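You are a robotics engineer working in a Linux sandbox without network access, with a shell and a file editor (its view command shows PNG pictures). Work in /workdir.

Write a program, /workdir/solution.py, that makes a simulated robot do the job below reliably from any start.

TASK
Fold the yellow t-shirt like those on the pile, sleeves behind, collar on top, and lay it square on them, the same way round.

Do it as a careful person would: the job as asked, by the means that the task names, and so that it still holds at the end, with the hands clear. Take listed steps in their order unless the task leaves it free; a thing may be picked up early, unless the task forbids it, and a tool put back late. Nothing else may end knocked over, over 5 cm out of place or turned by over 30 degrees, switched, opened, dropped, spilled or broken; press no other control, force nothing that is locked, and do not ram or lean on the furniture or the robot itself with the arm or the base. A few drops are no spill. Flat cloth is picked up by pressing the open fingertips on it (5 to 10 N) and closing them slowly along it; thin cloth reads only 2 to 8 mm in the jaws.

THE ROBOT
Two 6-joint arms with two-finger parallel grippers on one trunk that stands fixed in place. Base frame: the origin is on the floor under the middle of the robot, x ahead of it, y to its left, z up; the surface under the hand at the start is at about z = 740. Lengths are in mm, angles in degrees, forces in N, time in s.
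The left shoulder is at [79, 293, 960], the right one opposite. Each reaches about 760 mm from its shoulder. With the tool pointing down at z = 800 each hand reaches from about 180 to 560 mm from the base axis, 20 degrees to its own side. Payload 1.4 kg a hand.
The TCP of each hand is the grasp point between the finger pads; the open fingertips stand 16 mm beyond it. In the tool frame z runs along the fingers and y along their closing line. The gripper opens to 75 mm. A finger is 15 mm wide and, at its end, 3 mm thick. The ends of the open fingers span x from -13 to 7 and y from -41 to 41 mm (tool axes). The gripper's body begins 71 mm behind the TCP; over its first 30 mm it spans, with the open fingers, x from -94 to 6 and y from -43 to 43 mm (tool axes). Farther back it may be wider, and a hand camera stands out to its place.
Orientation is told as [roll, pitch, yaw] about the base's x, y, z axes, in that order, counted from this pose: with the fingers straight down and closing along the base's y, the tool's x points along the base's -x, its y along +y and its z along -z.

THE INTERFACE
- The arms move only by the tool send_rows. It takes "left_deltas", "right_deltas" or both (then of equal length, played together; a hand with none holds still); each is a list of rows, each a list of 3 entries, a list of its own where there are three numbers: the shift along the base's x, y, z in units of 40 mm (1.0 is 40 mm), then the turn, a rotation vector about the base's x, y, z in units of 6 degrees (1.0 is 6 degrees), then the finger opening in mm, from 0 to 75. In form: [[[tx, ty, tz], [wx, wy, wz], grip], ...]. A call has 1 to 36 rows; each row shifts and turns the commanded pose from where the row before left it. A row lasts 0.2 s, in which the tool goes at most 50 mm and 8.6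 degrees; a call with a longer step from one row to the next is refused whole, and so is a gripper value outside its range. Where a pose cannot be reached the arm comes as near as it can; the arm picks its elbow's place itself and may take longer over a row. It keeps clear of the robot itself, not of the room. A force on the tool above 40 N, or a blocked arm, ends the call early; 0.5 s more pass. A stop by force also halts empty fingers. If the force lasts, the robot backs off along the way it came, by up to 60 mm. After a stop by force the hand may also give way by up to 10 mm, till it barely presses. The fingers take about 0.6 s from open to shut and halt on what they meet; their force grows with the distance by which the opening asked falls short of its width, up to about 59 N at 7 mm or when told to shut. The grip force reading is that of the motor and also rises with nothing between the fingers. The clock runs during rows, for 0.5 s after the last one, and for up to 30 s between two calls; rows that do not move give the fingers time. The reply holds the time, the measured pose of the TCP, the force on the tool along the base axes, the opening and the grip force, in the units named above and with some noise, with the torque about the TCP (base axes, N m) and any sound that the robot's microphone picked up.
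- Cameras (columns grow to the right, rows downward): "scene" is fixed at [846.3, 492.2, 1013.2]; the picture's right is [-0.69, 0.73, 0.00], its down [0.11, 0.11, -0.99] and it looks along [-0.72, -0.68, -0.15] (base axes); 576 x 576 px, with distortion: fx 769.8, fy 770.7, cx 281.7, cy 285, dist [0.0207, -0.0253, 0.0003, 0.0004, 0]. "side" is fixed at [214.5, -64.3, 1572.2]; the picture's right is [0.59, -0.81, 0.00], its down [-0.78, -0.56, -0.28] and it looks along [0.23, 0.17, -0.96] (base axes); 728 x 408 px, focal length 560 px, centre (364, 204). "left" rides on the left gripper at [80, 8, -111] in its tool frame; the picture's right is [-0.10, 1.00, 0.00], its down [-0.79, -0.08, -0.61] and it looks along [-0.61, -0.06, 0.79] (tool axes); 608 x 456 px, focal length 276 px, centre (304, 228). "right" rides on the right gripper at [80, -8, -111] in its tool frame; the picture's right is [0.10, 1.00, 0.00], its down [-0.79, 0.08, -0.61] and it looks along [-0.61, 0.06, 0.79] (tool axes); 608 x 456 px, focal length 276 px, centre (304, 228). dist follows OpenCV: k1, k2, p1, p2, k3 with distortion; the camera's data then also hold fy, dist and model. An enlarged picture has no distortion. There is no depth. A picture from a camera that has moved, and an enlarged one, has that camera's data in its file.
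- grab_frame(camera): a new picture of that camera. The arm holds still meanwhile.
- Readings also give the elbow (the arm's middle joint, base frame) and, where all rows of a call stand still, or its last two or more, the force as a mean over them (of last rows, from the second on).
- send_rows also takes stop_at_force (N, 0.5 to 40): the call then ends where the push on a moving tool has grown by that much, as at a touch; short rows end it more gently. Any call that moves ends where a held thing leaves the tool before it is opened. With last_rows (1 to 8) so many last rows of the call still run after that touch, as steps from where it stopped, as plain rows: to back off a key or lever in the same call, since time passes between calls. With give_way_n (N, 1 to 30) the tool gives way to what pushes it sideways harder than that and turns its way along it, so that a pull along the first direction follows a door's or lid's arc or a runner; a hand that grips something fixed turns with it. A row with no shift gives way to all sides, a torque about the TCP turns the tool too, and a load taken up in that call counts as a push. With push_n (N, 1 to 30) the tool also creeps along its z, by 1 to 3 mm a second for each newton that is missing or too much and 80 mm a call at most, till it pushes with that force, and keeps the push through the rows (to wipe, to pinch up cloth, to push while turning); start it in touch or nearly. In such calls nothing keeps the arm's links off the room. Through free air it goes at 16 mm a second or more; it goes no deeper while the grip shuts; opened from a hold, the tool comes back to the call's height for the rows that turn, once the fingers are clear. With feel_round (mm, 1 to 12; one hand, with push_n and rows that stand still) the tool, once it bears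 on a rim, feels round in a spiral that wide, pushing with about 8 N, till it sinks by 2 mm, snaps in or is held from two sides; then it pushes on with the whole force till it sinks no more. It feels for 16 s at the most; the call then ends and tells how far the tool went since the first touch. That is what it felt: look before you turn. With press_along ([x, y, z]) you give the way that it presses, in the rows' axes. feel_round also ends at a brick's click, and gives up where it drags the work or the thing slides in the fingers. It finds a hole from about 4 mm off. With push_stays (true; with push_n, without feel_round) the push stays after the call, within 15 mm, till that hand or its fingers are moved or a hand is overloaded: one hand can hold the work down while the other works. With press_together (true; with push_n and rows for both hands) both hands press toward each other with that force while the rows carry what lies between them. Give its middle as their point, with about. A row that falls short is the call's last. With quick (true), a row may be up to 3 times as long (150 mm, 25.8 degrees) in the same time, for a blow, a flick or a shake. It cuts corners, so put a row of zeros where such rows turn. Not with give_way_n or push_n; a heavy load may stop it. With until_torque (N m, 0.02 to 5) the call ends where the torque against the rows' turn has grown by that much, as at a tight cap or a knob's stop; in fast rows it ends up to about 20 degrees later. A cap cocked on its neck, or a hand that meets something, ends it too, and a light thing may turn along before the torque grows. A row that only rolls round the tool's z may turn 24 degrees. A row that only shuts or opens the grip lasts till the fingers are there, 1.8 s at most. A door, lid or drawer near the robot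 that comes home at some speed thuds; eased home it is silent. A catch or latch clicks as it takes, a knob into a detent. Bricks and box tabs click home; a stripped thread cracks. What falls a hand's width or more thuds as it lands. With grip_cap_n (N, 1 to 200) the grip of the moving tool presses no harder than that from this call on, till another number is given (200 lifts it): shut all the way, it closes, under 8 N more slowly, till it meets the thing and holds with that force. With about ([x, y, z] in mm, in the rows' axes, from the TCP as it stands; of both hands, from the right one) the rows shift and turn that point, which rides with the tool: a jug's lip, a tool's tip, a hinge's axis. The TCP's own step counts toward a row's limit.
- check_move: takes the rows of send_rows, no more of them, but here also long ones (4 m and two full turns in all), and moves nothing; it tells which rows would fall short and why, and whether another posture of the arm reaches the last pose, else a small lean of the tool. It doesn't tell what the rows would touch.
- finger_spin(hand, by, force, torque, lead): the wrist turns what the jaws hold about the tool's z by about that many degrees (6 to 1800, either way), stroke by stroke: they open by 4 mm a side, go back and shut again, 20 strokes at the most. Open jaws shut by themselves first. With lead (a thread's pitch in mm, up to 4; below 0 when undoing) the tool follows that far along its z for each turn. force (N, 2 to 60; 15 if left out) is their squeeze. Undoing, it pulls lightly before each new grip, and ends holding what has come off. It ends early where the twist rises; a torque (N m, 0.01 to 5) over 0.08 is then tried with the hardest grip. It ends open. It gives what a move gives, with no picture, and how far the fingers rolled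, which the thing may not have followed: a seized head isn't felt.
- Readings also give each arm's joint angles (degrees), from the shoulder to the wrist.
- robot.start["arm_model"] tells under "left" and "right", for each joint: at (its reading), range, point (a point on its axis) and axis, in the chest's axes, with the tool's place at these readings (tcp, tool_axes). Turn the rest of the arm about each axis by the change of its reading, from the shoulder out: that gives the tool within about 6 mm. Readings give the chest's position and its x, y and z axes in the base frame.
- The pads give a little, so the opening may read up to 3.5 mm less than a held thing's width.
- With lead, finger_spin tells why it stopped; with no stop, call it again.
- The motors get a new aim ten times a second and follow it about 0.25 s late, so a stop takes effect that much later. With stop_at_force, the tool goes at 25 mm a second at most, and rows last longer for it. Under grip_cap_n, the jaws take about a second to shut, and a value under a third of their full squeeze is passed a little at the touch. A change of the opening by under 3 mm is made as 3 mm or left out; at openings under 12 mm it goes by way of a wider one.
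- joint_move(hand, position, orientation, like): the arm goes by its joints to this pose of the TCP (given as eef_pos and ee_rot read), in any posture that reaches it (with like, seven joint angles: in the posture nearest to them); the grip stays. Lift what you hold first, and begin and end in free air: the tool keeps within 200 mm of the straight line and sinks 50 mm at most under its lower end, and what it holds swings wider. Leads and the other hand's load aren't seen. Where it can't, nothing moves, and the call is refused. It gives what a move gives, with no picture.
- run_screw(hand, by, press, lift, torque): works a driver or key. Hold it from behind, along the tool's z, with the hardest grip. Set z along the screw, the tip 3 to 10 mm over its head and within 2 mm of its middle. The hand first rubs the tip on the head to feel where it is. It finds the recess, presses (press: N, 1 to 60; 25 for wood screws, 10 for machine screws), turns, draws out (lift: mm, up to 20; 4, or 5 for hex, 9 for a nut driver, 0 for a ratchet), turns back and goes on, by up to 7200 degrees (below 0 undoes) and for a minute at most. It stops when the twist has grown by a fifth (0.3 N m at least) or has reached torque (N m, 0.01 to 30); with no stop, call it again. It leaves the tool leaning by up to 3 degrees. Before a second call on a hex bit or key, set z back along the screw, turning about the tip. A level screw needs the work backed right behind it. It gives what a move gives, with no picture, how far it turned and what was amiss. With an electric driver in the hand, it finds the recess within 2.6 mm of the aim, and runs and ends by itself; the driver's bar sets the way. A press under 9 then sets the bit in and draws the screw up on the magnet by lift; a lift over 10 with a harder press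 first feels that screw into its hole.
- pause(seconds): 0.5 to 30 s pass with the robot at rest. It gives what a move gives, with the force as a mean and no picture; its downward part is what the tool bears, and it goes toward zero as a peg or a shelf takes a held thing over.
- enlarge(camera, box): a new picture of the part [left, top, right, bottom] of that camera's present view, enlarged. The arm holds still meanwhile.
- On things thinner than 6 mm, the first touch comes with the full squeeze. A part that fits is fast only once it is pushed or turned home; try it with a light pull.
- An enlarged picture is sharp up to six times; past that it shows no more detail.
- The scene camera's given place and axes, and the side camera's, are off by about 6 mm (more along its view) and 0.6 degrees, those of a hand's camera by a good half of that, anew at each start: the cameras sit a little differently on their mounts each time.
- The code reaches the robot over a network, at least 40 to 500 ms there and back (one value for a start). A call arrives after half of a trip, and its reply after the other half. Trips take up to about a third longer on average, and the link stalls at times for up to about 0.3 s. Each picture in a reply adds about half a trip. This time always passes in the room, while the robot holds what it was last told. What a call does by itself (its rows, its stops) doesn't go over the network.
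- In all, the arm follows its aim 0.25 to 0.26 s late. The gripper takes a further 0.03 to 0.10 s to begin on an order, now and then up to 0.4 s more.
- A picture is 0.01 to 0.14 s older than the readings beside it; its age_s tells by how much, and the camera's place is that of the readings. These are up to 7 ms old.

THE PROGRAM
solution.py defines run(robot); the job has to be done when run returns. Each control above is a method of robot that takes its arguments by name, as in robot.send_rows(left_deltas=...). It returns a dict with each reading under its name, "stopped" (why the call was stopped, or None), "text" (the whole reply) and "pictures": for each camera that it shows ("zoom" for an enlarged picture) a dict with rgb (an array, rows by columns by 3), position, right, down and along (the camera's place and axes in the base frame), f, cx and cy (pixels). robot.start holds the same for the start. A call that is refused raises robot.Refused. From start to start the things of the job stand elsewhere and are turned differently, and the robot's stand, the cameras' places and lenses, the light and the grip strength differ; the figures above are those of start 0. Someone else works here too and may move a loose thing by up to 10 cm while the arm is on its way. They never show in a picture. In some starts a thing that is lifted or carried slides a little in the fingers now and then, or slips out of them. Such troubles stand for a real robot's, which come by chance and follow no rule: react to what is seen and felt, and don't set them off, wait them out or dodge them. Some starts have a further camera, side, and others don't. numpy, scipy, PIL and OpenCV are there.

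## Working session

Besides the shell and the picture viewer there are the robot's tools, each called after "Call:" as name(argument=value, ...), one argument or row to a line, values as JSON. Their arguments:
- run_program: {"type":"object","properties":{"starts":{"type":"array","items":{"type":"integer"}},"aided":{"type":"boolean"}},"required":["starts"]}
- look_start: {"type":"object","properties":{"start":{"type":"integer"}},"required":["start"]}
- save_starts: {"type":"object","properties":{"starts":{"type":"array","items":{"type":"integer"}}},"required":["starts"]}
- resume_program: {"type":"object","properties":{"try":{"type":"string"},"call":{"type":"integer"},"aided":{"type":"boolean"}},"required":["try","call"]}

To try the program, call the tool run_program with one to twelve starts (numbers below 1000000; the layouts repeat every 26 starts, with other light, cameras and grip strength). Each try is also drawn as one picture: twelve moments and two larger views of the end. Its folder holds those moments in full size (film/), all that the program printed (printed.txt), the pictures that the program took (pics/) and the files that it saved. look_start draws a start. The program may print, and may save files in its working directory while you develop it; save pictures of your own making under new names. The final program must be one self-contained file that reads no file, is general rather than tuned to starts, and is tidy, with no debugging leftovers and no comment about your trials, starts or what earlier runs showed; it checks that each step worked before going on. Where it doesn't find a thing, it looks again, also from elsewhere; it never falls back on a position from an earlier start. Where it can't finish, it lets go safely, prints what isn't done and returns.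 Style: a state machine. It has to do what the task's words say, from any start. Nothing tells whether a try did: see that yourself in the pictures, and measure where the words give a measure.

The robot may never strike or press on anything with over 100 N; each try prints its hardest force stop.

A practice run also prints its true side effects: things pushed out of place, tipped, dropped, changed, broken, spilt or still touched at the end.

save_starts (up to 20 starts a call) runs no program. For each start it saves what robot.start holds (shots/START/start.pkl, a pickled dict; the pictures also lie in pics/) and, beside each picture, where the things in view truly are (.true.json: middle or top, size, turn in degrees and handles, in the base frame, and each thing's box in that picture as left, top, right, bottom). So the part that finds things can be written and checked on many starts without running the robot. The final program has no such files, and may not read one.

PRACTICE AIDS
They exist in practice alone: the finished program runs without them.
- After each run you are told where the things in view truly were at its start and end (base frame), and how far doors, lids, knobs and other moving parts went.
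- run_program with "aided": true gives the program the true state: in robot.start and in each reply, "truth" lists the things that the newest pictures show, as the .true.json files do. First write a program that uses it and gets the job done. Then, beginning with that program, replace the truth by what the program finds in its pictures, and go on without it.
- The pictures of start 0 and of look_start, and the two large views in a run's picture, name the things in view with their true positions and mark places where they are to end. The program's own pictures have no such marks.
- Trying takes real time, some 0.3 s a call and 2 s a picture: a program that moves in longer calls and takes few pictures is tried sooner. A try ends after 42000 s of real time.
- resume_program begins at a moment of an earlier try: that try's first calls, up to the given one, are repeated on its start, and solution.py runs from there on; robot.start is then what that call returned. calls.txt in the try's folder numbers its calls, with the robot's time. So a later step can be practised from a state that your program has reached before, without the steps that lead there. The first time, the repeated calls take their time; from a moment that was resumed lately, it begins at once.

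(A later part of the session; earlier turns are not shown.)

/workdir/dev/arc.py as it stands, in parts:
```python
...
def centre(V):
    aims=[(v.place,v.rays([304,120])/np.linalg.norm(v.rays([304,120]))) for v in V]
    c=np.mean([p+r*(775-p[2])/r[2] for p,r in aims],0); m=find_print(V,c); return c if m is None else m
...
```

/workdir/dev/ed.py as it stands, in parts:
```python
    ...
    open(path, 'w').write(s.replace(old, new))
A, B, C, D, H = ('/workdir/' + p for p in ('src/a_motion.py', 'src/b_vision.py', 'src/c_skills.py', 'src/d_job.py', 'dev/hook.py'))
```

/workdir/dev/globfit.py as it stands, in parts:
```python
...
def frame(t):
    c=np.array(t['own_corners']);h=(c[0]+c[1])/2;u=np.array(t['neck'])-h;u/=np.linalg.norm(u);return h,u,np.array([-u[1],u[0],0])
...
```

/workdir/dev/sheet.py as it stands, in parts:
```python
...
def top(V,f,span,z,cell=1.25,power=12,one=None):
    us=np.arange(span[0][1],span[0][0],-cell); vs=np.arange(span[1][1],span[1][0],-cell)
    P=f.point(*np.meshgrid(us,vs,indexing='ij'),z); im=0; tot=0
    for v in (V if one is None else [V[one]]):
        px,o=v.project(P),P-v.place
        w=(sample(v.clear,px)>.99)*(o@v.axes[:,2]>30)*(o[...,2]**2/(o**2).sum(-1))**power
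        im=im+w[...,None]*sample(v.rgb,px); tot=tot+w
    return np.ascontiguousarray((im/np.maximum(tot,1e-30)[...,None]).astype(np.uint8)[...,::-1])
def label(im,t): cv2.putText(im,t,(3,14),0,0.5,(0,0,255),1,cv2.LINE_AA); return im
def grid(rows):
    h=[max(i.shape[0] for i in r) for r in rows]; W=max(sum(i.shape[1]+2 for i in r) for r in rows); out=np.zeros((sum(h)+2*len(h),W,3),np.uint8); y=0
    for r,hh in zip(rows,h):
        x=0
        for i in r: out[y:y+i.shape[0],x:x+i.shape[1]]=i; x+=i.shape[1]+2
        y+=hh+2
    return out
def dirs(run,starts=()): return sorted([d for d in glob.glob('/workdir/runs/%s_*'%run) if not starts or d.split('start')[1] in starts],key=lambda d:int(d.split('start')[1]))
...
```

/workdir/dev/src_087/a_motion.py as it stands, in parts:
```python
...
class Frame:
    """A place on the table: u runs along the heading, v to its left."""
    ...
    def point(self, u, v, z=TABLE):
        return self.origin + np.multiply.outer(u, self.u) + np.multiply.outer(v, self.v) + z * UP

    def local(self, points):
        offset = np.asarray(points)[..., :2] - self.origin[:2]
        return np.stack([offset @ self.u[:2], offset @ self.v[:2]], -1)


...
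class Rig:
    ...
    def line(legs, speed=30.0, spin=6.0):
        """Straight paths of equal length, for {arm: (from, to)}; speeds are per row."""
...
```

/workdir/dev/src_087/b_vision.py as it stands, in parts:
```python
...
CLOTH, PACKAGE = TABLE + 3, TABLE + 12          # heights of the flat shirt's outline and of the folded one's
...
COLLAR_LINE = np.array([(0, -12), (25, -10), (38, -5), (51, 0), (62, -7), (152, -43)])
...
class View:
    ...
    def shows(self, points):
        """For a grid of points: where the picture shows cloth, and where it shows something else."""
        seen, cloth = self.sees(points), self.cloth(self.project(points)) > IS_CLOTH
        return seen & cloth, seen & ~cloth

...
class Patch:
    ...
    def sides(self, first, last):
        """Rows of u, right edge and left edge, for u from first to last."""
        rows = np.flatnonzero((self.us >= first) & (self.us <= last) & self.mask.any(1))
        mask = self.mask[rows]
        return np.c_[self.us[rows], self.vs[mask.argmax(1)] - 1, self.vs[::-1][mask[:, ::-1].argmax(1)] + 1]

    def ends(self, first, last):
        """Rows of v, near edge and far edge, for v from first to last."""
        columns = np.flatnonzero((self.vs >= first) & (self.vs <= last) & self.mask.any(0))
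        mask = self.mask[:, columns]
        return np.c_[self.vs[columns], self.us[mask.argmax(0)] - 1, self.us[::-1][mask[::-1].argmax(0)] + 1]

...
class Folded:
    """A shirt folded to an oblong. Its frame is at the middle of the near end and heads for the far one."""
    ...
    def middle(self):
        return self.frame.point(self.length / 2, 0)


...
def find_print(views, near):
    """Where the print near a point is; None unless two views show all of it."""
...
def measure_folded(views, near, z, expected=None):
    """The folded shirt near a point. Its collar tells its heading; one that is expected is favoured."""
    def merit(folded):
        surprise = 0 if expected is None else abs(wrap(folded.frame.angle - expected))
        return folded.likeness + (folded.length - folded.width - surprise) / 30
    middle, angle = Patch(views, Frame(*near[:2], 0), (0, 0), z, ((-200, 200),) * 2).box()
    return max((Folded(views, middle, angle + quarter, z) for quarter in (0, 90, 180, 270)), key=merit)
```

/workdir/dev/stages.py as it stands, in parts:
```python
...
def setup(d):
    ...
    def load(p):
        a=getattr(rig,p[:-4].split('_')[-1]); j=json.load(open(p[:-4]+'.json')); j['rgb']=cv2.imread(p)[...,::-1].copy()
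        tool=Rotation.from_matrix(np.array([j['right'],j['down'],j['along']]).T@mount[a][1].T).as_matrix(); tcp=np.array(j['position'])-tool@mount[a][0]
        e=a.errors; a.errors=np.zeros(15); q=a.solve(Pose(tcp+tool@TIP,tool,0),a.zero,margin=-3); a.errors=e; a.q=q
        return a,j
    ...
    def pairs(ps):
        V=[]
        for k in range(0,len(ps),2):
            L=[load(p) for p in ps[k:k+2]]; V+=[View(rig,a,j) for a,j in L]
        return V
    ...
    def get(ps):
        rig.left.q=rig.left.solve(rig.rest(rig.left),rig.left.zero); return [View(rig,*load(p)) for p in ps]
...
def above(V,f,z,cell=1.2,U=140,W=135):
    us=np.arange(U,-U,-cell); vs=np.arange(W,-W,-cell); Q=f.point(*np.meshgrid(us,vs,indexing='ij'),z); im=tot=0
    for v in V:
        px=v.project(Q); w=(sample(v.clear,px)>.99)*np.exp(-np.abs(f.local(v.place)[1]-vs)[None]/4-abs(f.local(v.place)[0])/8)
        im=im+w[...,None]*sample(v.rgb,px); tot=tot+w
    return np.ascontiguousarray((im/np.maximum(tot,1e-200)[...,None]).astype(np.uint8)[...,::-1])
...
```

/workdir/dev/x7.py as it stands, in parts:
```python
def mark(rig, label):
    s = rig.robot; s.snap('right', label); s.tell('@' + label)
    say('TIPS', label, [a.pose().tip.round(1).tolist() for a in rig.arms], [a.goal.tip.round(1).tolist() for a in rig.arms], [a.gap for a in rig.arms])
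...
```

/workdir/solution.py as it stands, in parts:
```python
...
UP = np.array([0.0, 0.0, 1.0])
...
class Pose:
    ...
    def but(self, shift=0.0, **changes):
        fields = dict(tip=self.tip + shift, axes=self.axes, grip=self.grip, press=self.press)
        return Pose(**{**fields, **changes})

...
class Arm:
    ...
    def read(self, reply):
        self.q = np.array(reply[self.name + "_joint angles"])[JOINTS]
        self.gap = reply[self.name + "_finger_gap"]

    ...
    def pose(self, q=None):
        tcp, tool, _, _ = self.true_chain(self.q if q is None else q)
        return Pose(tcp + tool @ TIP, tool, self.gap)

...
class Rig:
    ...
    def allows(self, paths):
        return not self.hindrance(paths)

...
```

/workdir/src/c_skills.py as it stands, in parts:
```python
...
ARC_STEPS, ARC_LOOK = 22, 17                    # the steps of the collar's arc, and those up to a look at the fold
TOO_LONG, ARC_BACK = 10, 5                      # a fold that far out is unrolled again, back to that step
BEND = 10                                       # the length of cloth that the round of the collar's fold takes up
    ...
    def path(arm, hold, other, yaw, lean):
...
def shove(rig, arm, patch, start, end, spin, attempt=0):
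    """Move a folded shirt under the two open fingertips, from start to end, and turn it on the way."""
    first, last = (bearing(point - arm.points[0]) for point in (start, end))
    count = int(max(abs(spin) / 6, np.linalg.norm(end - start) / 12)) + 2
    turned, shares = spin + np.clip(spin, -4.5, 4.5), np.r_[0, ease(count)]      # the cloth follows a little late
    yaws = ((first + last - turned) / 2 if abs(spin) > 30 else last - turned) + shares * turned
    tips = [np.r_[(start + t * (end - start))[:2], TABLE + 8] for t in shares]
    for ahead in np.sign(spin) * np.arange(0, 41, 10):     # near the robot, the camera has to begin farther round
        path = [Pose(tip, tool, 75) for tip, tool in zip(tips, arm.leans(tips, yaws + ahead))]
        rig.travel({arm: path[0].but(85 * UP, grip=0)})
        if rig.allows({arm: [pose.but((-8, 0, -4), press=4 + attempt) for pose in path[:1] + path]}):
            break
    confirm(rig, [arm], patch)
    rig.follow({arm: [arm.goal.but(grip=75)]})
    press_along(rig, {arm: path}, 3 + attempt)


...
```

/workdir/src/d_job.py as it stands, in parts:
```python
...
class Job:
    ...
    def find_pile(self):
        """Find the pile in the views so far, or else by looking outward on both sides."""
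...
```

```bash
cd /workdir && python3 - <<'EOF'
p='src/c_skills.py'; s=open(p).read()
s=s.replace('''        if rig.allows({arm: [pose.but((-8, 0, -4), press=4 + attempt) for pose in path[:1] + path]}):
''','''        way_down = [path[0].but(height * UP) for height in (75, 60, 45, 30, 15, 0)]
        if rig.allows({arm: [pose.but((-10 - 5 * attempt, 0, -4)) for pose in way_down + path[::2]]}):
''')
s=s.replace("TOO_LONG, ARC_BACK = 10, 5 ","TOO_LONG, ARC_BACK = 7, 5  ")
open(p,'w').write(s)
EOF
dev/build.sh && diff solution.py dev/solution_087.py; awk 'length>120' solution.py; cp solution.py dev/solution_097.py; cp -r src dev/src_097
```

```text
860d859
< TOO_LONG, ARC_BACK = 7, 5                       # a fold that far out is unrolled again, back to that step
865c864
< UNDER = (18, 21, 24, 24)                        # its way under the edge, try by try
---
> UNDER = (15, 19, 22, 22)                        # its way under the edge, try by try
950,955c949,950
<     for ahead in np.sign(spin) * np.arange(0, 41, 10):     # near the robot, the camera has to begin farther round
<         path = [Pose(tip, tool, 75) for tip, tool in zip(tips, arm.leans(tips, yaws + ahead))]
<         rig.travel({arm: path[0].but(85 * UP, grip=0)})
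<         way_down = [path[0].but(height * UP) for height in (75, 60, 45, 30, 15, 0)]
<         if rig.allows({arm: [pose.but((-10 - 5 * attempt, 0, -4)) for pose in way_down + path[::2]]}):
<             break
---
>     path = [Pose(tip, tool, 75) for tip, tool in zip(tips, arm.leans(tips, yaws))]
>     rig.travel({arm: path[0].but(85 * UP, grip=0)})
1119,1125c1114
<     Before they come down, the hands look where the fold has formed, and so how much slack there is to take out.
<     If it has rolled too far, they go back and come again on a smaller arc."""
<     def roll(smaller, pull, *steps):
<         carry_over(rig, collar_paths(rig, held, strip, wanted - smaller, pull, sideways), -frame.u, slice(*steps))
< 
<     def excess():
<         return strip.length - BEND - lower_length(shoot(rig, rig.arms), frame) - wanted
---
>     Before they come down, the hands look where the fold has formed, and so how much slack there is to take out."""
1131,1138c1120,1123
<     roll(0, TAUT, ARC_LOOK)
<     smaller, too_far = 0, excess()
<     if too_far > TOO_LONG:
<         smaller = min(too_far, 25)
<         roll(0, TAUT, ARC_LOOK - 2, ARC_BACK, -1)
<         roll(smaller, TAUT, ARC_BACK, ARC_LOOK)
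<         too_far = excess()
<     roll(smaller, TAUT + 2 * (smaller + np.clip(too_far, 0, 8)), ARC_LOOK, None)
---
>     carry_over(rig, collar_paths(rig, held, strip, wanted, TAUT, sideways), -frame.u, slice(ARC_LOOK))
>     formed = strip.length - BEND - lower_length(shoot(rig, rig.arms), frame)
>     pull = TAUT + 2 * np.clip(formed - wanted, 0, 8)
>     carry_over(rig, collar_paths(rig, held, strip, wanted, pull, sideways), -frame.u, slice(ARC_LOOK, None))
1258d1242
<         self.widest = 0.0                       # its width while no side is rumpled by the jaws
1442c1426
<         self.middle, self.angle, self.widest = package.middle(), package.frame.angle, max(self.widest, package.width)
---
>         self.middle, self.angle = package.middle(), package.frame.angle
1514c1498
<         elif max(near + far, right + left, pile.length - self.package.length, pile.width - self.widest) > NEAT:
---
>         elif max(near + far, right + left, pile.length - self.package.length, pile.width - self.package.width) > NEAT:
```

Call:
run_program(
  starts=[3086,3087,3088,3089,3090,3099,3101,3104,3106,3107,3109,3110],
)

```text
start 3086: the program ran to its end; ended at 398 s after 303 calls; force stops 0; side effects: none; picture: runs/097_start3086/film.png
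truly, at the start (base frame, mm): yellow t-shirt middle [536.0, 106.0, 742.0], its own corners (two of the hem, then the upper outer ends) [[315.0, -74.0, 742.0], [295.0, 258.0, 742.0], [636.0, 364.0, 743.0], [666.0, -139.0, 743.0]], the middle of its top edge [738.0, 118.0, 742.0], 100% lying open; folded yellow t-shirt middle [435.0, -304.0, 792.0], turned -106.0 degrees; folded yellow t-shirt middle [435.0, -315.0, 771.0], turned -105.0 degrees; folded yellow t-shirt middle [442.0, -309.0, 750.0], turned -108.0 degrees
truly, at the end (base frame, mm): yellow t-shirt middle [421.0, -307.0, 815.0], its own corners (two of the hem, then the upper outer ends) [[502.0, -326.0, 813.0], [498.0, -344.0, 814.0], [445.0, -278.0, 811.0], [440.0, -363.0, 817.0]], the middle of its top edge [526.0, -336.0, 804.0], 27% lying open; folded yellow t-shirt middle [435.0, -304.0, 792.0], turned -106.0 degrees; folded yellow t-shirt middle [435.0, -315.0, 771.0], turned -105.0 degrees; folded yellow t-shirt middle [442.0, -309.0, 750.0], turned -108.0 degrees
The shirt lies folded on the pile.

start 3087: the program ran to its end; ended at 381 s after 276 calls; force stops 0; side effects: none; picture: runs/097_start3087/film.png
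truly, at the start (base frame, mm): yellow t-shirt middle [496.0, -42.0, 742.0], its own corners (two of the hem, then the upper outer ends) [[243.0, -173.0, 742.0], [291.0, 156.0, 742.0], [646.0, 191.0, 743.0], [573.0, -308.0, 743.0]], the middle of its top edge [697.0, -71.0, 742.0], 100% lying open
truly, at the end (base frame, mm): yellow t-shirt middle [479.0, -591.0, 817.0], its own corners (two of the hem, then the upper outer ends) [[539.0, -555.0, 810.0], [540.0, -595.0, 814.0], [513.0, -584.0, 810.0], [532.0, -600.0, 818.0]], the middle of its top edge [566.0, -580.0, 805.0], 25% lying open; folded yellow t-shirt middle [491.0, -580.0, 792.0], turned -74.0 degrees; folded yellow t-shirt middle [497.0, -584.0, 771.0], turned -73.0 degrees; folded yellow t-shirt middle [501.0, -575.0, 750.0], turned -76.0 degrees
The shirt lies folded on the pile.

start 3088: the program ran to its end; ended at 425 s after 272 calls; force stops 0; side effects: none; picture: runs/097_start3088/film.png
truly, at the start (base frame, mm): yellow t-shirt middle [455.0, 21.0, 742.0], its own corners (two of the hem, then the upper outer ends) [[230.0, -153.0, 742.0], [218.0, 179.0, 742.0], [561.0, 277.0, 743.0], [579.0, -227.0, 743.0]], the middle of its top edge [658.0, 28.0, 742.0], 100% lying open; folded yellow t-shirt middle [406.0, -447.0, 792.0], turned -90.0 degrees; folded yellow t-shirt middle [412.0, -454.0, 771.0], turned -89.0 degrees; folded yellow t-shirt middle [415.0, -450.0, 750.0], turned -92.0 degrees
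truly, at the end (base frame, mm): yellow t-shirt middle [391.0, -455.0, 818.0], its own corners (two of the hem, then the upper outer ends) [[470.0, -423.0, 813.0], [469.0, -451.0, 818.0], [399.0, -407.0, 811.0], [431.0, -504.0, 823.0]], the middle of its top edge [499.0, -466.0, 808.0], 26% lying open; folded yellow t-shirt middle [406.0, -447.0, 792.0], turned -90.0 degrees; folded yellow t-shirt middle [412.0, -454.0, 771.0], turned -89.0 degrees; folded yellow t-shirt middle [415.0, -450.0, 750.0], turned -92.0 degrees
The shirt lies folded on the pile.

start 3089: the program ran to its end; ended at 314 s after 294 calls; force stops 0; side effects: none; picture: runs/097_start3089/film.png
truly, at the start (base frame, mm): yellow t-shirt middle [533.0, -136.0, 742.0], its own corners (two of the hem, then the upper outer ends) [[299.0, -299.0, 742.0], [305.0, 34.0, 742.0], [651.0, 114.0, 742.0], [644.0, -390.0, 743.0]], the middle of its top edge [736.0, -140.0, 742.0], 100% lying open; folded yellow t-shirt middle [405.0, -557.0, 792.0], turned -96.0 degrees; folded yellow t-shirt middle [408.0, -568.0, 771.0], turned -95.0 degrees; folded yellow t-shirt middle [414.0, -564.0, 750.0], turned -98.0 degrees
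truly, at the end (base frame, mm): yellow t-shirt middle [390.0, -555.0, 816.0], its own corners (two of the hem, then the upper outer ends) [[465.0, -546.0, 812.0], [454.0, -584.0, 814.0], [409.0, -520.0, 811.0], [415.0, -608.0, 817.0]], the middle of its top edge [498.0, -570.0, 804.0], 27% lying open; folded yellow t-shirt middle [404.0, -559.0, 792.0], turned -95.0 degrees; folded yellow t-shirt middle [408.0, -568.0, 771.0], turned -95.0 degrees; folded yellow t-shirt middle [414.0, -564.0, 750.0], turned -98.0 degrees
The shirt lies folded on the pile.

start 3090: the program ran to its end; ended at 373 s after 315 calls; force stops 0; side effects: none; picture: runs/097_start3090/film.png
truly, at the start (base frame, mm): yellow t-shirt middle [418.0, 43.0, 742.0], its own corners (two of the hem, then the upper outer ends) [[196.0, -136.0, 742.0], [178.0, 197.0, 742.0], [519.0, 302.0, 743.0], [547.0, -202.0, 743.0]], the middle of its top edge [621.0, 55.0, 742.0], 100% lying open; folded yellow t-shirt middle [481.0, -471.0, 792.0], turned -107.0 degrees; folded yellow t-shirt middle [482.0, -482.0, 771.0], turned -106.0 degrees; folded yellow t-shirt middle [488.0, -475.0, 750.0], turned -108.0 degrees
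truly, at the end (base frame, mm): yellow t-shirt middle [466.0, -473.0, 817.0], its own corners (two of the hem, then the upper outer ends) [[570.0, -478.0, 811.0], [545.0, -531.0, 825.0], [435.0, -530.0, 811.0], [466.0, -459.0, 808.0]], the middle of its top edge [567.0, -508.0, 814.0], 26% lying open; folded yellow t-shirt middle [481.0, -471.0, 792.0], turned -107.0 degrees; folded yellow t-shirt middle [482.0, -482.0, 771.0], turned -106.0 degrees; folded yellow t-shirt middle [488.0, -475.0, 750.0], turned -108.0 degrees
The shirt lies folded on the pile.

start 3099: the program ran to its end; ended at 348 s after 275 calls; force stops 0; side effects: none; picture: runs/097_start3099/film.png
truly, at the start (base frame, mm): yellow t-shirt middle [464.0, 90.0, 742.0], its own corners (two of the hem, then the upper outer ends) [[223.0, -62.0, 742.0], [243.0, 270.0, 742.0], [594.0, 335.0, 743.0], [563.0, -169.0, 743.0]], the middle of its top edge [667.0, 77.0, 742.0], 100% lying open; folded yellow t-shirt middle [367.0, -347.0, 792.0], turned -96.0 degrees; folded yellow t-shirt middle [370.0, -358.0, 771.0], turned -95.0 degrees; folded yellow t-shirt middle [376.0, -355.0, 750.0], turned -98.0 degrees
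truly, at the end (base frame, mm): yellow t-shirt middle [354.0, -358.0, 815.0], its own corners (two of the hem, then the upper outer ends) [[443.0, -349.0, 813.0], [424.0, -370.0, 813.0], [381.0, -313.0, 811.0], [379.0, -417.0, 818.0]], the middle of its top edge [469.0, -370.0, 804.0], 26% lying open; folded yellow t-shirt middle [367.0, -347.0, 792.0], turned -96.0 degrees; folded yellow t-shirt middle [370.0, -358.0, 771.0], turned -95.0 degrees; folded yellow t-shirt middle [376.0, -355.0, 750.0], turned -98.0 degrees
The shirt lies folded on the pile.

start 3101: the program ran to its end; ended at 324 s after 280 calls; force stops 0; side effects: none; picture: runs/097_start3101/film.png
truly, at the start (base frame, mm): yellow t-shirt middle [489.0, -36.0, 742.0], its own corners (two of the hem, then the upper outer ends) [[241.0, -177.0, 742.0], [276.0, 154.0, 742.0], [630.0, 203.0, 743.0], [577.0, -299.0, 743.0]], the middle of its top edge [691.0, -57.0, 742.0], 100% lying open; folded yellow t-shirt middle [344.0, -413.0, 792.0], turned -75.0 degrees; folded yellow t-shirt middle [351.0, -417.0, 771.0], turned -74.0 degrees; folded yellow t-shirt middle [355.0, -407.0, 750.0], turned -77.0 degrees
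truly, at the end (base frame, mm): yellow t-shirt middle [332.0, -432.0, 816.0], its own corners (two of the hem, then the upper outer ends) [[413.0, -398.0, 813.0], [409.0, -429.0, 813.0], [316.0, -386.0, 811.0], [361.0, -426.0, 814.0]], the middle of its top edge [439.0, -405.0, 804.0], 25% lying open; folded yellow t-shirt middle [344.0, -413.0, 792.0], turned -75.0 degrees; folded yellow t-shirt middle [351.0, -417.0, 771.0], turned -74.0 degrees; folded yellow t-shirt middle [355.0, -407.0, 750.0], turned -77.0 degrees
The shirt lies folded on the pile.

start 3104: the program ran to its end; ended at 314 s after 273 calls; force stops 0; side effects: none; picture: runs/097_start3104/film.png
truly, at the start (base frame, mm): yellow t-shirt middle [490.0, 60.0, 742.0], its own corners (two of the hem, then the upper outer ends) [[323.0, -171.0, 742.0], [218.0, 145.0, 742.0], [519.0, 336.0, 743.0], [678.0, -143.0, 743.0]], the middle of its top edge [682.0, 124.0, 742.0], 100% lying open; folded yellow t-shirt middle [399.0, -400.0, 792.0], turned -95.0 degrees; folded yellow t-shirt middle [402.0, -410.0, 771.0], turned -94.0 degrees; folded yellow t-shirt middle [407.0, -407.0, 750.0], turned -97.0 degrees
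truly, at the end (base frame, mm): yellow t-shirt middle [389.0, -396.0, 816.0], its own corners (two of the hem, then the upper outer ends) [[480.0, -392.0, 812.0], [468.0, -436.0, 815.0], [403.0, -360.0, 812.0], [383.0, -405.0, 812.0]], the middle of its top edge [499.0, -407.0, 804.0], 27% lying open; folded yellow t-shirt middle [399.0, -400.0, 792.0], turned -95.0 degrees; folded yellow t-shirt middle [402.0, -410.0, 771.0], turned -94.0 degrees; folded yellow t-shirt middle [407.0, -407.0, 750.0], turned -97.0 degrees
The shirt lies folded on the pile.

start 3106: the program ran to its end; ended at 325 s after 281 calls; force stops 0; side effects: none; picture: runs/097_start3106/film.png
truly, at the start (base frame, mm): yellow t-shirt middle [498.0, -28.0, 742.0], its own corners (two of the hem, then the upper outer ends) [[225.0, -112.0, 742.0], [331.0, 203.0, 742.0], [687.0, 175.0, 743.0], [527.0, -304.0, 743.0]], the middle of its top edge [690.0, -92.0, 742.0], 100% lying open; folded yellow t-shirt middle [357.0, -497.0, 792.0], turned -101.0 degrees; folded yellow t-shirt middle [358.0, -511.0, 771.0], turned -100.0 degrees; folded yellow t-shirt middle [365.0, -505.0, 750.0], turned -102.0 degrees
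truly, at the end (base frame, mm): yellow t-shirt middle [342.0, -503.0, 815.0], its own corners (two of the hem, then the upper outer ends) [[437.0, -494.0, 813.0], [415.0, -535.0, 815.0], [346.0, -476.0, 811.0], [355.0, -537.0, 816.0]], the middle of its top edge [456.0, -521.0, 804.0], 28% lying open; folded yellow t-shirt middle [357.0, -497.0, 792.0], turned -101.0 degrees; folded yellow t-shirt middle [358.0, -511.0, 771.0], turned -100.0 degrees; folded yellow t-shirt middle [365.0, -505.0, 750.0], turned -102.0 degrees
The shirt lies folded on the pile.

start 3107: the program ran to its end; ended at 391 s after 277 calls; force stops 0; side effects: none; picture: runs/097_start3107/film.png
truly, at the start (base frame, mm): yellow t-shirt middle [487.0, 62.0, 742.0], its own corners (two of the hem, then the upper outer ends) [[233.0, -67.0, 742.0], [284.0, 262.0, 742.0], [639.0, 294.0, 743.0], [562.0, -205.0, 743.0]], the middle of its top edge [687.0, 31.0, 742.0], 100% lying open; folded yellow t-shirt middle [371.0, -384.0, 792.0], turned -90.0 degrees; folded yellow t-shirt middle [378.0, -390.0, 771.0], turned -88.0 degrees; folded yellow t-shirt middle [381.0, -385.0, 750.0], turned -91.0 degrees
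truly, at the end (base frame, mm): yellow t-shirt middle [358.0, -397.0, 815.0], its own corners (two of the hem, then the upper outer ends) [[449.0, -374.0, 817.0], [438.0, -415.0, 814.0], [369.0, -358.0, 813.0], [374.0, -440.0, 816.0]], the middle of its top edge [473.0, -390.0, 810.0], 27% lying open; folded yellow t-shirt middle [371.0, -384.0, 792.0], turned -90.0 degrees; folded yellow t-shirt middle [378.0, -390.0, 771.0], turned -88.0 degrees; folded yellow t-shirt middle [381.0, -385.0, 750.0], turned -91.0 degrees
The shirt lies folded on the pile.

start 3109: the program ran to its end; ended at 371 s after 305 calls; force stops 0; side effects: none; picture: runs/097_start3109/film.png
truly, at the start (base frame, mm): yellow t-shirt middle [441.0, -20.0, 742.0], its own corners (two of the hem, then the upper outer ends) [[193.0, -161.0, 742.0], [228.0, 170.0, 742.0], [581.0, 219.0, 743.0], [529.0, -283.0, 743.0]], the middle of its top edge [643.0, -41.0, 742.0], 100% lying open; folded yellow t-shirt middle [388.0, -470.0, 792.0], turned -91.0 degrees; folded yellow t-shirt middle [393.0, -477.0, 771.0], turned -90.0 degrees; folded yellow t-shirt middle [397.0, -473.0, 750.0], turned -92.0 degrees
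truly, at the end (base frame, mm): yellow t-shirt middle [383.0, -486.0, 816.0], its own corners (two of the hem, then the upper outer ends) [[467.0, -474.0, 822.0], [475.0, -516.0, 819.0], [409.0, -439.0, 814.0], [407.0, -538.0, 821.0]], the middle of its top edge [483.0, -476.0, 808.0], 26% lying open; folded yellow t-shirt middle [388.0, -470.0, 792.0], turned -91.0 degrees; folded yellow t-shirt middle [393.0, -477.0, 771.0], turned -90.0 degrees; folded yellow t-shirt middle [397.0, -473.0, 750.0], turned -92.0 degrees
The shirt lies folded on the pile.

start 3110: the program ran to its end; ended at 402 s after 300 calls; force stops 0; side effects: none; picture: runs/097_start3110/film.png
truly, at the start (base frame, mm): yellow t-shirt middle [520.0, 83.0, 742.0], its own corners (two of the hem, then the upper outer ends) [[281.0, -73.0, 742.0], [297.0, 260.0, 742.0], [646.0, 329.0, 743.0], [623.0, -175.0, 743.0]], the middle of its top edge [723.0, 73.0, 742.0], 100% lying open; folded yellow t-shirt middle [421.0, -392.0, 792.0], turned -121.0 degrees; folded yellow t-shirt middle [418.0, -396.0, 771.0], turned -120.0 degrees; folded yellow t-shirt middle [426.0, -394.0, 750.0], turned -122.0 degrees
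truly, at the end (base frame, mm): yellow t-shirt middle [405.0, -384.0, 815.0], its own corners (two of the hem, then the upper outer ends) [[485.0, -416.0, 812.0], [473.0, -444.0, 812.0], [400.0, -380.0, 810.0], [413.0, -421.0, 820.0]], the middle of its top edge [502.0, -445.0, 804.0], 28% lying open; folded yellow t-shirt middle [421.0, -393.0, 792.0], turned -121.0 degrees; folded yellow t-shirt middle [418.0, -396.0, 771.0], turned -120.0 degrees; folded yellow t-shirt middle [426.0, -394.0, 750.0], turned -122.0 degrees
The shirt lies folded on the pile.
```

Call:
save_starts(
  starts=[3086,3087,3088,3089,3090,3099,3101,3104,3106,3107,3109,3110],
)

```text
shots/3086: start.pkl, pics/000_scene.true.json, pics/000_right.true.json, pics/000_left.true.json, pics/000_side.true.json
shots/3087: start.pkl, pics/000_scene.true.json, pics/000_right.true.json, pics/000_left.true.json, pics/000_side.true.json
shots/3088: start.pkl, pics/000_scene.true.json, pics/000_right.true.json, pics/000_left.true.json, pics/000_side.true.json
shots/3089: start.pkl, pics/000_scene.true.json, pics/000_right.true.json, pics/000_left.true.json, pics/000_side.true.json
shots/3090: start.pkl, pics/000_scene.true.json, pics/000_right.true.json, pics/000_left.true.json, pics/000_side.true.json
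shots/3099: start.pkl, pics/000_scene.true.json, pics/000_right.true.json, pics/000_left.true.json, pics/000_side.true.json
shots/3101: start.pkl, pics/000_scene.true.json, pics/000_right.true.json, pics/000_left.true.json, pics/000_side.true.json
shots/3104: start.pkl, pics/000_scene.true.json, pics/000_right.true.json, pics/000_left.true.json, pics/000_side.true.json
shots/3106: start.pkl, pics/000_scene.true.json, pics/000_right.true.json, pics/000_left.true.json, pics/000_side.true.json
shots/3107: start.pkl, pics/000_scene.true.json, pics/000_right.true.json, pics/000_left.true.json, pics/000_side.true.json
shots/3109: start.pkl, pics/000_scene.true.json, pics/000_right.true.json, pics/000_left.true.json, pics/000_side.true.json
shots/3110: start.pkl, pics/000_scene.true.json, pics/000_right.true.json, pics/000_left.true.json, pics/000_side.true.json
```

```bash
cd /workdir; rm dev/v.jpg; python3 dev/final3.py 097
```

```text
3086 before 183 | R96 L94 N113 F109 | end 190x222
3087 before 174 | R108 L98 N121 F111 | end 206x232
3088 before 168 | R100 L94 N109 F111 | end 193x220
3089 before 192 | R96 L102 N117 F115 | end 198x232
3090 before 184 | R92 L96 N109 F109 | end 188x218
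3099 before 178 | R98 L92 N113 F113 | end 190x226
3101 before 168 | R102 L98 N119 F107 | end 199x226
3104 before 183 | R92 L102 N105 F111 | end 194x216
3106 before 181 | R104 L94 N113 F113 | end 197x226
3107 before 180 | R106 L92 N111 F111 | end 199x222
3109 before 182 | R108 L92 N107 F113 | end 200x220
3110 before 182 | R94 L104 N115 F109 | end 199x224
mean before 180 | R100 L96 N113 F111 | end 196x224 (pile R93 L92 N110 F109, 186x219)
sd   before 7 | R6 L4 N5 F2 | end 5x5
```

View /workdir/dev/v.jpg

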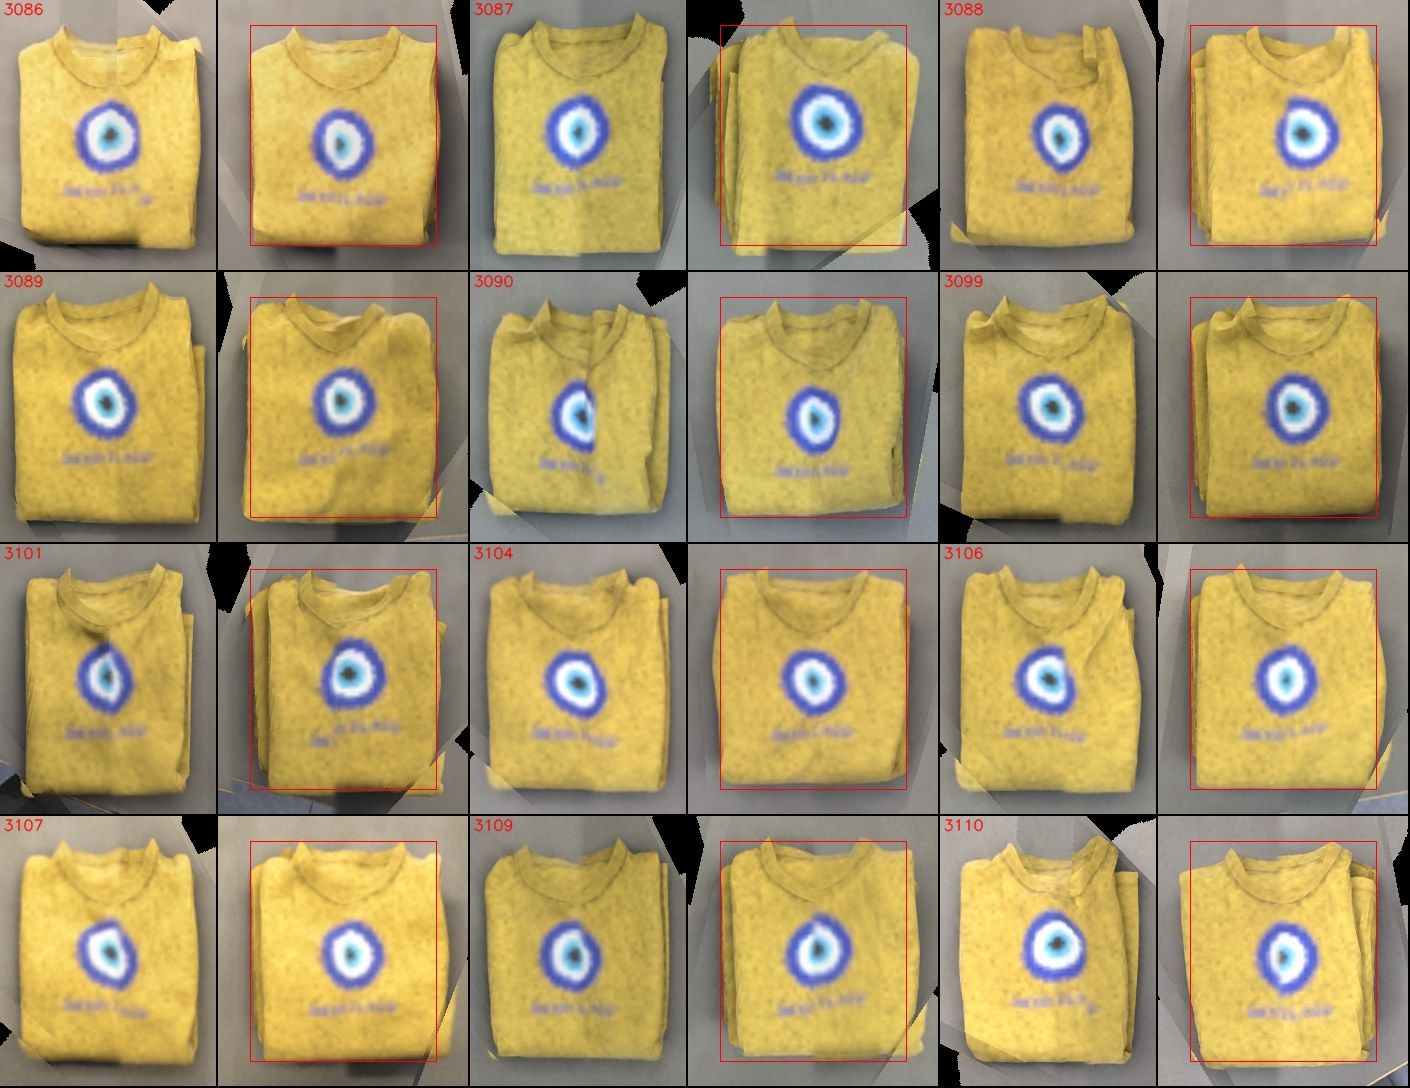

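```bash
cd /workdir && cat > dev/stages2.py <<'EOF'
import sys; sys.path.insert(0,'/workdir/dev')
from stages import *
from arc import centre
def one(spec):
    d=dirs(spec[:3],[spec[4:]])[0]; P,pairs,get=setup(d); last=max(k for k,p in enumerate(P) if 'left' in p)
    z=lambda p:json.load(open(p[:-4]+'.json'))['position'][2]
    high=[k for k in range(last) if 'left' in P[k] and z(P[k])>1000][-1]
    ims=[label(top(pairs(P[high-2:high+2]),Frame(205,5,0),((-30,520),(-120,120)),748,2.36),spec[4:]+' %d'%((last-high)//2-1))]
    R=[p for p in P[last+2:] if z(p)>1010]
    for k in range(0,len(R),4):
        V=get(R[k:k+4]); m=centre(V)
        if 790<m[2]<815 and k+4<len(R): continue
        pk=measure_folded(V,m,PACKAGE if m[2]<790 else 805,180 if k==0 else None)
        ims.append(label(above(V,Frame(*pk.frame.point(112,0)[:2],pk.frame.angle),758 if m[2]<790 else 822,1.2,140,125),'%.0fx%.0f %.0f'%(pk.length,pk.width,pk.frame.angle)))
    return ims
cv2.imwrite('/workdir/dev/v.jpg',grid(Pool(2).map(one,sys.argv[1:])),[cv2.IMWRITE_JPEG_QUALITY,88])
EOF
rm dev/v.jpg; python3 dev/stages2.py 097_3110 097_3088 097_3106 097_3090 097_3101
```

```text
(no output)
```

View /workdir/dev/v.jpg

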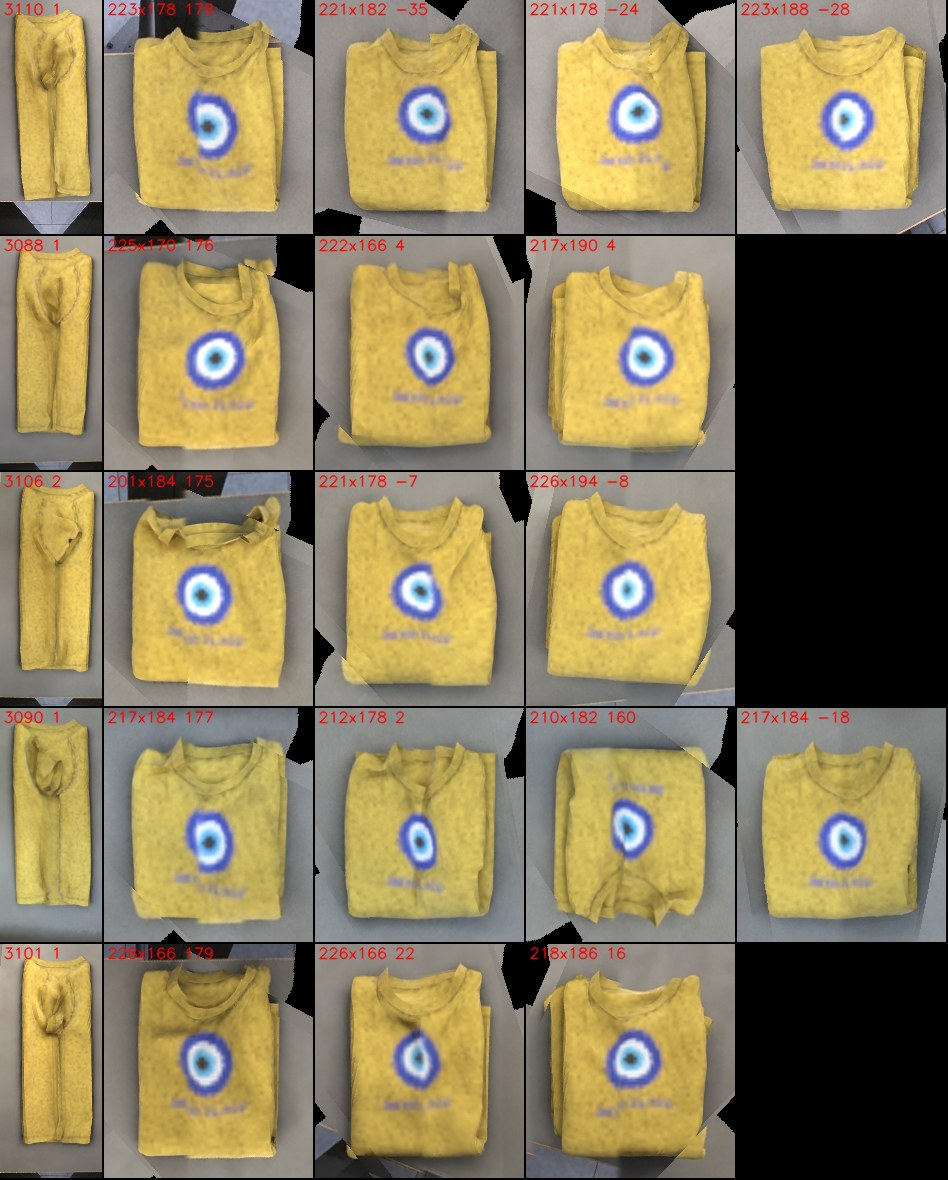

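```bash
cd /workdir && cat > dev/zoom_end.py <<'EOF'
import sys; sys.path.insert(0,'/workdir/dev')
from final3 import *
def one(spec):
    d=dirs(spec[:3],[spec[4:]])[0]; P,pairs,get=setup(d); E,B=get(P[-4:]),get(P[-9:-5])
    near=find_pile(E); mark=find_print(B,np.r_[near[:2],802]); pile=measure_folded(B,mark,mark[2]-5); f=Frame(*pile.middle()[:2],pile.frame.angle)
    im=above(E,f,mark[2]+14,0.5,130,120)
    for k in range(0,480,20): cv2.line(im,(k,512),(k,520),(0,0,255),1); cv2.line(im,(k,0),(k,8),(0,0,255),1)
    return label(im,spec[4:])
cv2.imwrite('/workdir/dev/v.jpg',grid([Pool(2).map(one,sys.argv[1:])]),[cv2.IMWRITE_JPEG_QUALITY,92])
EOF
rm dev/v.jpg; python3 dev/zoom_end.py 097_3110 097_3087
```

```text
(no output)
```

View /workdir/dev/v.jpg

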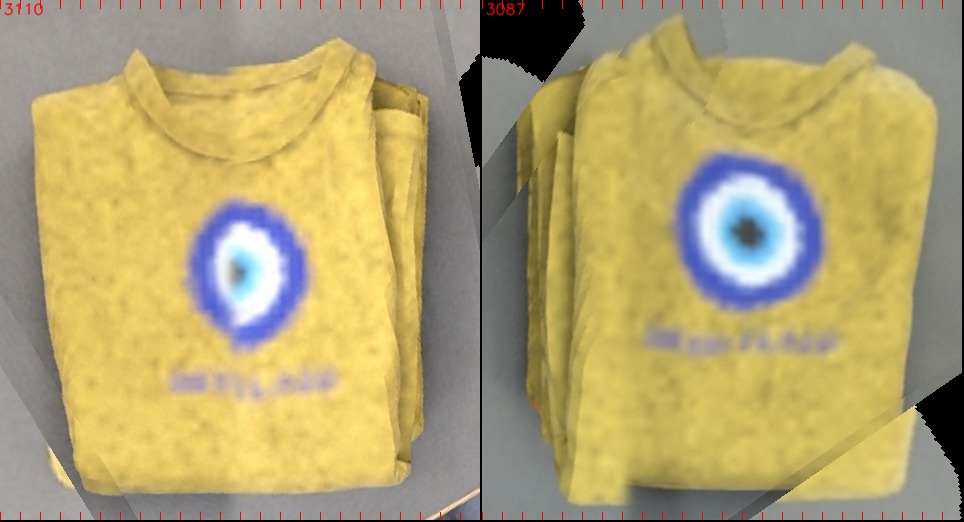

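```bash
cd /workdir && cat > dev/side1.py <<'EOF'
import sys; sys.path.insert(0,'/workdir/dev')
from stages import *
from arc import centre
def neck(p):
    far=np.median(p.ends(-np.inf,np.inf)[:,2]); middle=np.median(p.sides(far-90,far-40)[:,1:].mean(1)); fits=[]
    for c in middle+np.arange(-25,26):
        v,_,e=p.ends(c-74,c+74).T
        if len(v)>60:
            y=e-np.interp(np.abs(v-c),*COLLAR_LINE.T); fits.append((np.abs(y-np.polyval(np.polyfit(v,y,1),v)).mean(),c))
    return min(fits)[1]
def outer(view,f,side,us,z):
    vs=side*np.arange(40,130.); c,_=view.shows(f.point(*np.meshgrid(us,vs,indexing='ij'),z))
    return np.median(vs[::-1][c[:,::-1].argmax(1)])
def one(d):
    P,pairs,get=setup(d); last=max(k for k,p in enumerate(P) if 'left' in p)
    z=lambda p:json.load(open(p[:-4]+'.json'))['position'][2]
    high=[k for k in range(last) if 'left' in P[k] and z(P[k])>1000][-1]; S=pairs(P[high-2:high+2])
    s=Folded(S,np.array([468,5,743.]),0,CLOTH,300); f=s.frame; nk=neck(s.patch)
    hem,sh=(np.median(s.patch.sides(*zone)[:,1:],0) for zone in ((15,70),(s.length-65,s.length-35)))
    sw=np.mean(hem-sh)-np.clip((np.ptp(sh)-np.ptp(hem))/2,3,7)
    C=pairs(P[high+2:high+4]); ce=[outer(v,f,v.arm.side,np.arange(s.length-75,s.length-40,3),CLOTH) for v in C]
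    A=pairs(P[last:last+2]); tip=[f.local(v.arm.pose(v.q).tip)[1] for v in A]; le=[outer(v,f,v.arm.side,np.arange(15,70,3),CLOTH) for v in A]
    R=[p for p in P[last+2:] if z(p)>1010]; out=[]; ims=[]
    for k in (0,4):
        K=get(R[k:k+4]); m=centre(K); pk=measure_folded(K,m,PACKAGE,180 if k==0 else 0); g=pk.frame
        W=sorted(K,key=lambda v:abs(g.local(v.place)[1]+95))[:2]; e=max(outer(v,g,-1,np.arange(120,160,3),748) for v in W)
        out.append(g.local(m)[1]-e-(sh[1]-nk))
        ims.append(label(above(K,Frame(*g.point(140,e+25)[:2],g.angle),752,1.0,100,38),d[-4:] if k==0 else '%.0f %.0f'%tuple(out)))
    return [int(d[-4:]),*hem,*sh,nk,sw,ce[0]-sh[1],ce[1]-sh[0],le[0]-hem[1],le[1]-hem[0],le[0]-tip[0],tip[1]-le[1],*out],ims
R=Pool(2).map(one,dirs('088')+dirs('090')+dirs('097')); A=np.array([r[0] for r in R]); pickle.dump(A,open('/workdir/dev/side1.pkl','wb'))
N='start hemR hemL shR shL neck sidew closeL closeR lowL lowR inL inR show1 show2'.split(); print(*N)
for a in A: print(*['%.0f'%x for x in a])
print('mean',A.mean(0)); print('sd',A.std(0)); print('corr',{n:round(c,2) for n,c in zip(N,np.corrcoef(A.T)[-1].tolist())})
ims=[i for r in R for i in r[1]]; cv2.imwrite('/workdir/dev/v.jpg',grid([ims[k:k+18] for k in range(0,len(ims),18)]),[cv2.IMWRITE_JPEG_QUALITY,90])
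EOF
rm dev/v.jpg; python3 dev/side1.py
```

```text
start hemR hemL shR shL neck sidew closeL closeR lowL lowR inL inR show1 show2
3062 -81 81 -89 87 -2 -6 6 -4 -1 6 32 14 10 7
3063 -83 83 -85 81 1 -1 -4 -5 -4 -1 35 34 -8 8
3064 -81 79 -83 83 -7 -4 -2 -4 0 4 32 23 2 -3
3065 -85 87 -89 87 -3 -1 3 -2 -3 5 31 21 4 2
3066 -83 83 -87 83 -2 -1 4 1 2 9 37 18 16 10
3067 -79 81 -91 87 -3 -4 -1 3 -4 10 25 4 5 0
3068 -81 83 -85 83 4 -1 8 -6 0 1 31 28 12 13
3069 -81 81 -91 89 -6 -6 -1 -5 -4 2 24 15 -1 -2
3070 -81 80 -91 87 7 -6 7 4 -1 3 26 14 1 -4
3071 -77 76 -85 83 -8 -6 4 -3 -1 3 30 16 3 -4
3072 -83 81 -91 87 -4 -6 7 -5 -3 1 27 16 7 2
3073 -79 81 -81 87 -7 -6 -1 -4 -5 0 26 27 0 -3
3074 -77 77 -87 85 1 -6 1 0 -2 4 27 11 8 7
3075 -81 79 -81 79 -1 -3 1 -5 -4 3 34 27 1 -0
3076 -81 81 -89 89 4 -7 2 5 -1 7 30 14 7 3
3077 -81 81 -83 79 1 -1 3 4 -2 7 32 23 16 14
3078 -87 89 -87 87 -1 -2 -1 4 -4 3 33 28 10 7
3079 -79 79 -89 87 -2 -6 2 -4 0 4 30 14 1 -3
3080 -79 77 -87 83 -1 -6 3 -7 1 1 34 21 2 -0
3081 -89 87 -91 87 -5 -2 -3 -4 -3 3 30 24 5 2
3082 -81 81 -85 83 0 -2 -2 4 -1 8 32 18 8 1
3083 -85 83 -87 83 -9 -2 0 -5 -7 3 26 26 -0 -3
3084 -83 81 -83 83 -3 -4 0 -5 1 3 36 25 8 17
3085 -85 83 -87 85 1 -3 7 -1 -2 4 32 24 6 5
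3086 -79 77 -91 87 -1 -6 4 -0 2 4 28 13 5 4
3087 -78 75 -83 79 1 -4 6 -8 0 -2 32 25 -2 6
3088 -77 77 -87 83 9 -5 4 -1 0 4 34 18 1 -3
3089 -85 83 -89 85 -4 -2 2 -4 -3 2 33 28 13 10
3090 -85 85 -87 85 -1 -2 1 -6 2 2 35 27 5 3
3099 -77 79 -85 83 -1 -4 6 -5 2 3 32 19 -1 -1
3101 -81 81 -77 77 0 -3 -1 -7 -5 3 32 32 9 8
3104 -81 81 -79 81 -3 -4 4 -2 -1 2 34 29 13 9
3106 -79 79 -85 83 -1 -4 1 -6 -1 3 34 23 8 1
3107 -79 77 -87 87 -6 -8 -5 -5 -2 0 25 16 -1 -6
3109 -81 81 -87 87 -2 -6 6 -9 0 1 33 21 9 9
3110 -77 79 -81 77 3 0 1 0 0 5 35 22 12 11
mean [3081.7  -81.1   80.8  -86.2   84.1   -1.4   -3.9    2.0   -2.7   -1.5    3.3   31.1   21.1    5.4    3.5]
sd [  13.9    2.9    3.1    3.5    3.2    3.9    2.1    3.3    3.7    2.2    2.6    3.4    6.4    5.4    5.8]
corr {'start': 0.1, 'hemR': -0.23, 'hemL': 0.29, 'shR': 0.3, 'shL': -0.37, 'neck': 0.25, 'sidew': 0.5, 'closeL': 0.19, 'closeR': 0.03, 'lowL': 0.18, 'lowR': 0.08, 'inL': 0.55, 'inR': 0.38, 'show1': 0.67, 'show2': 1.0}
```

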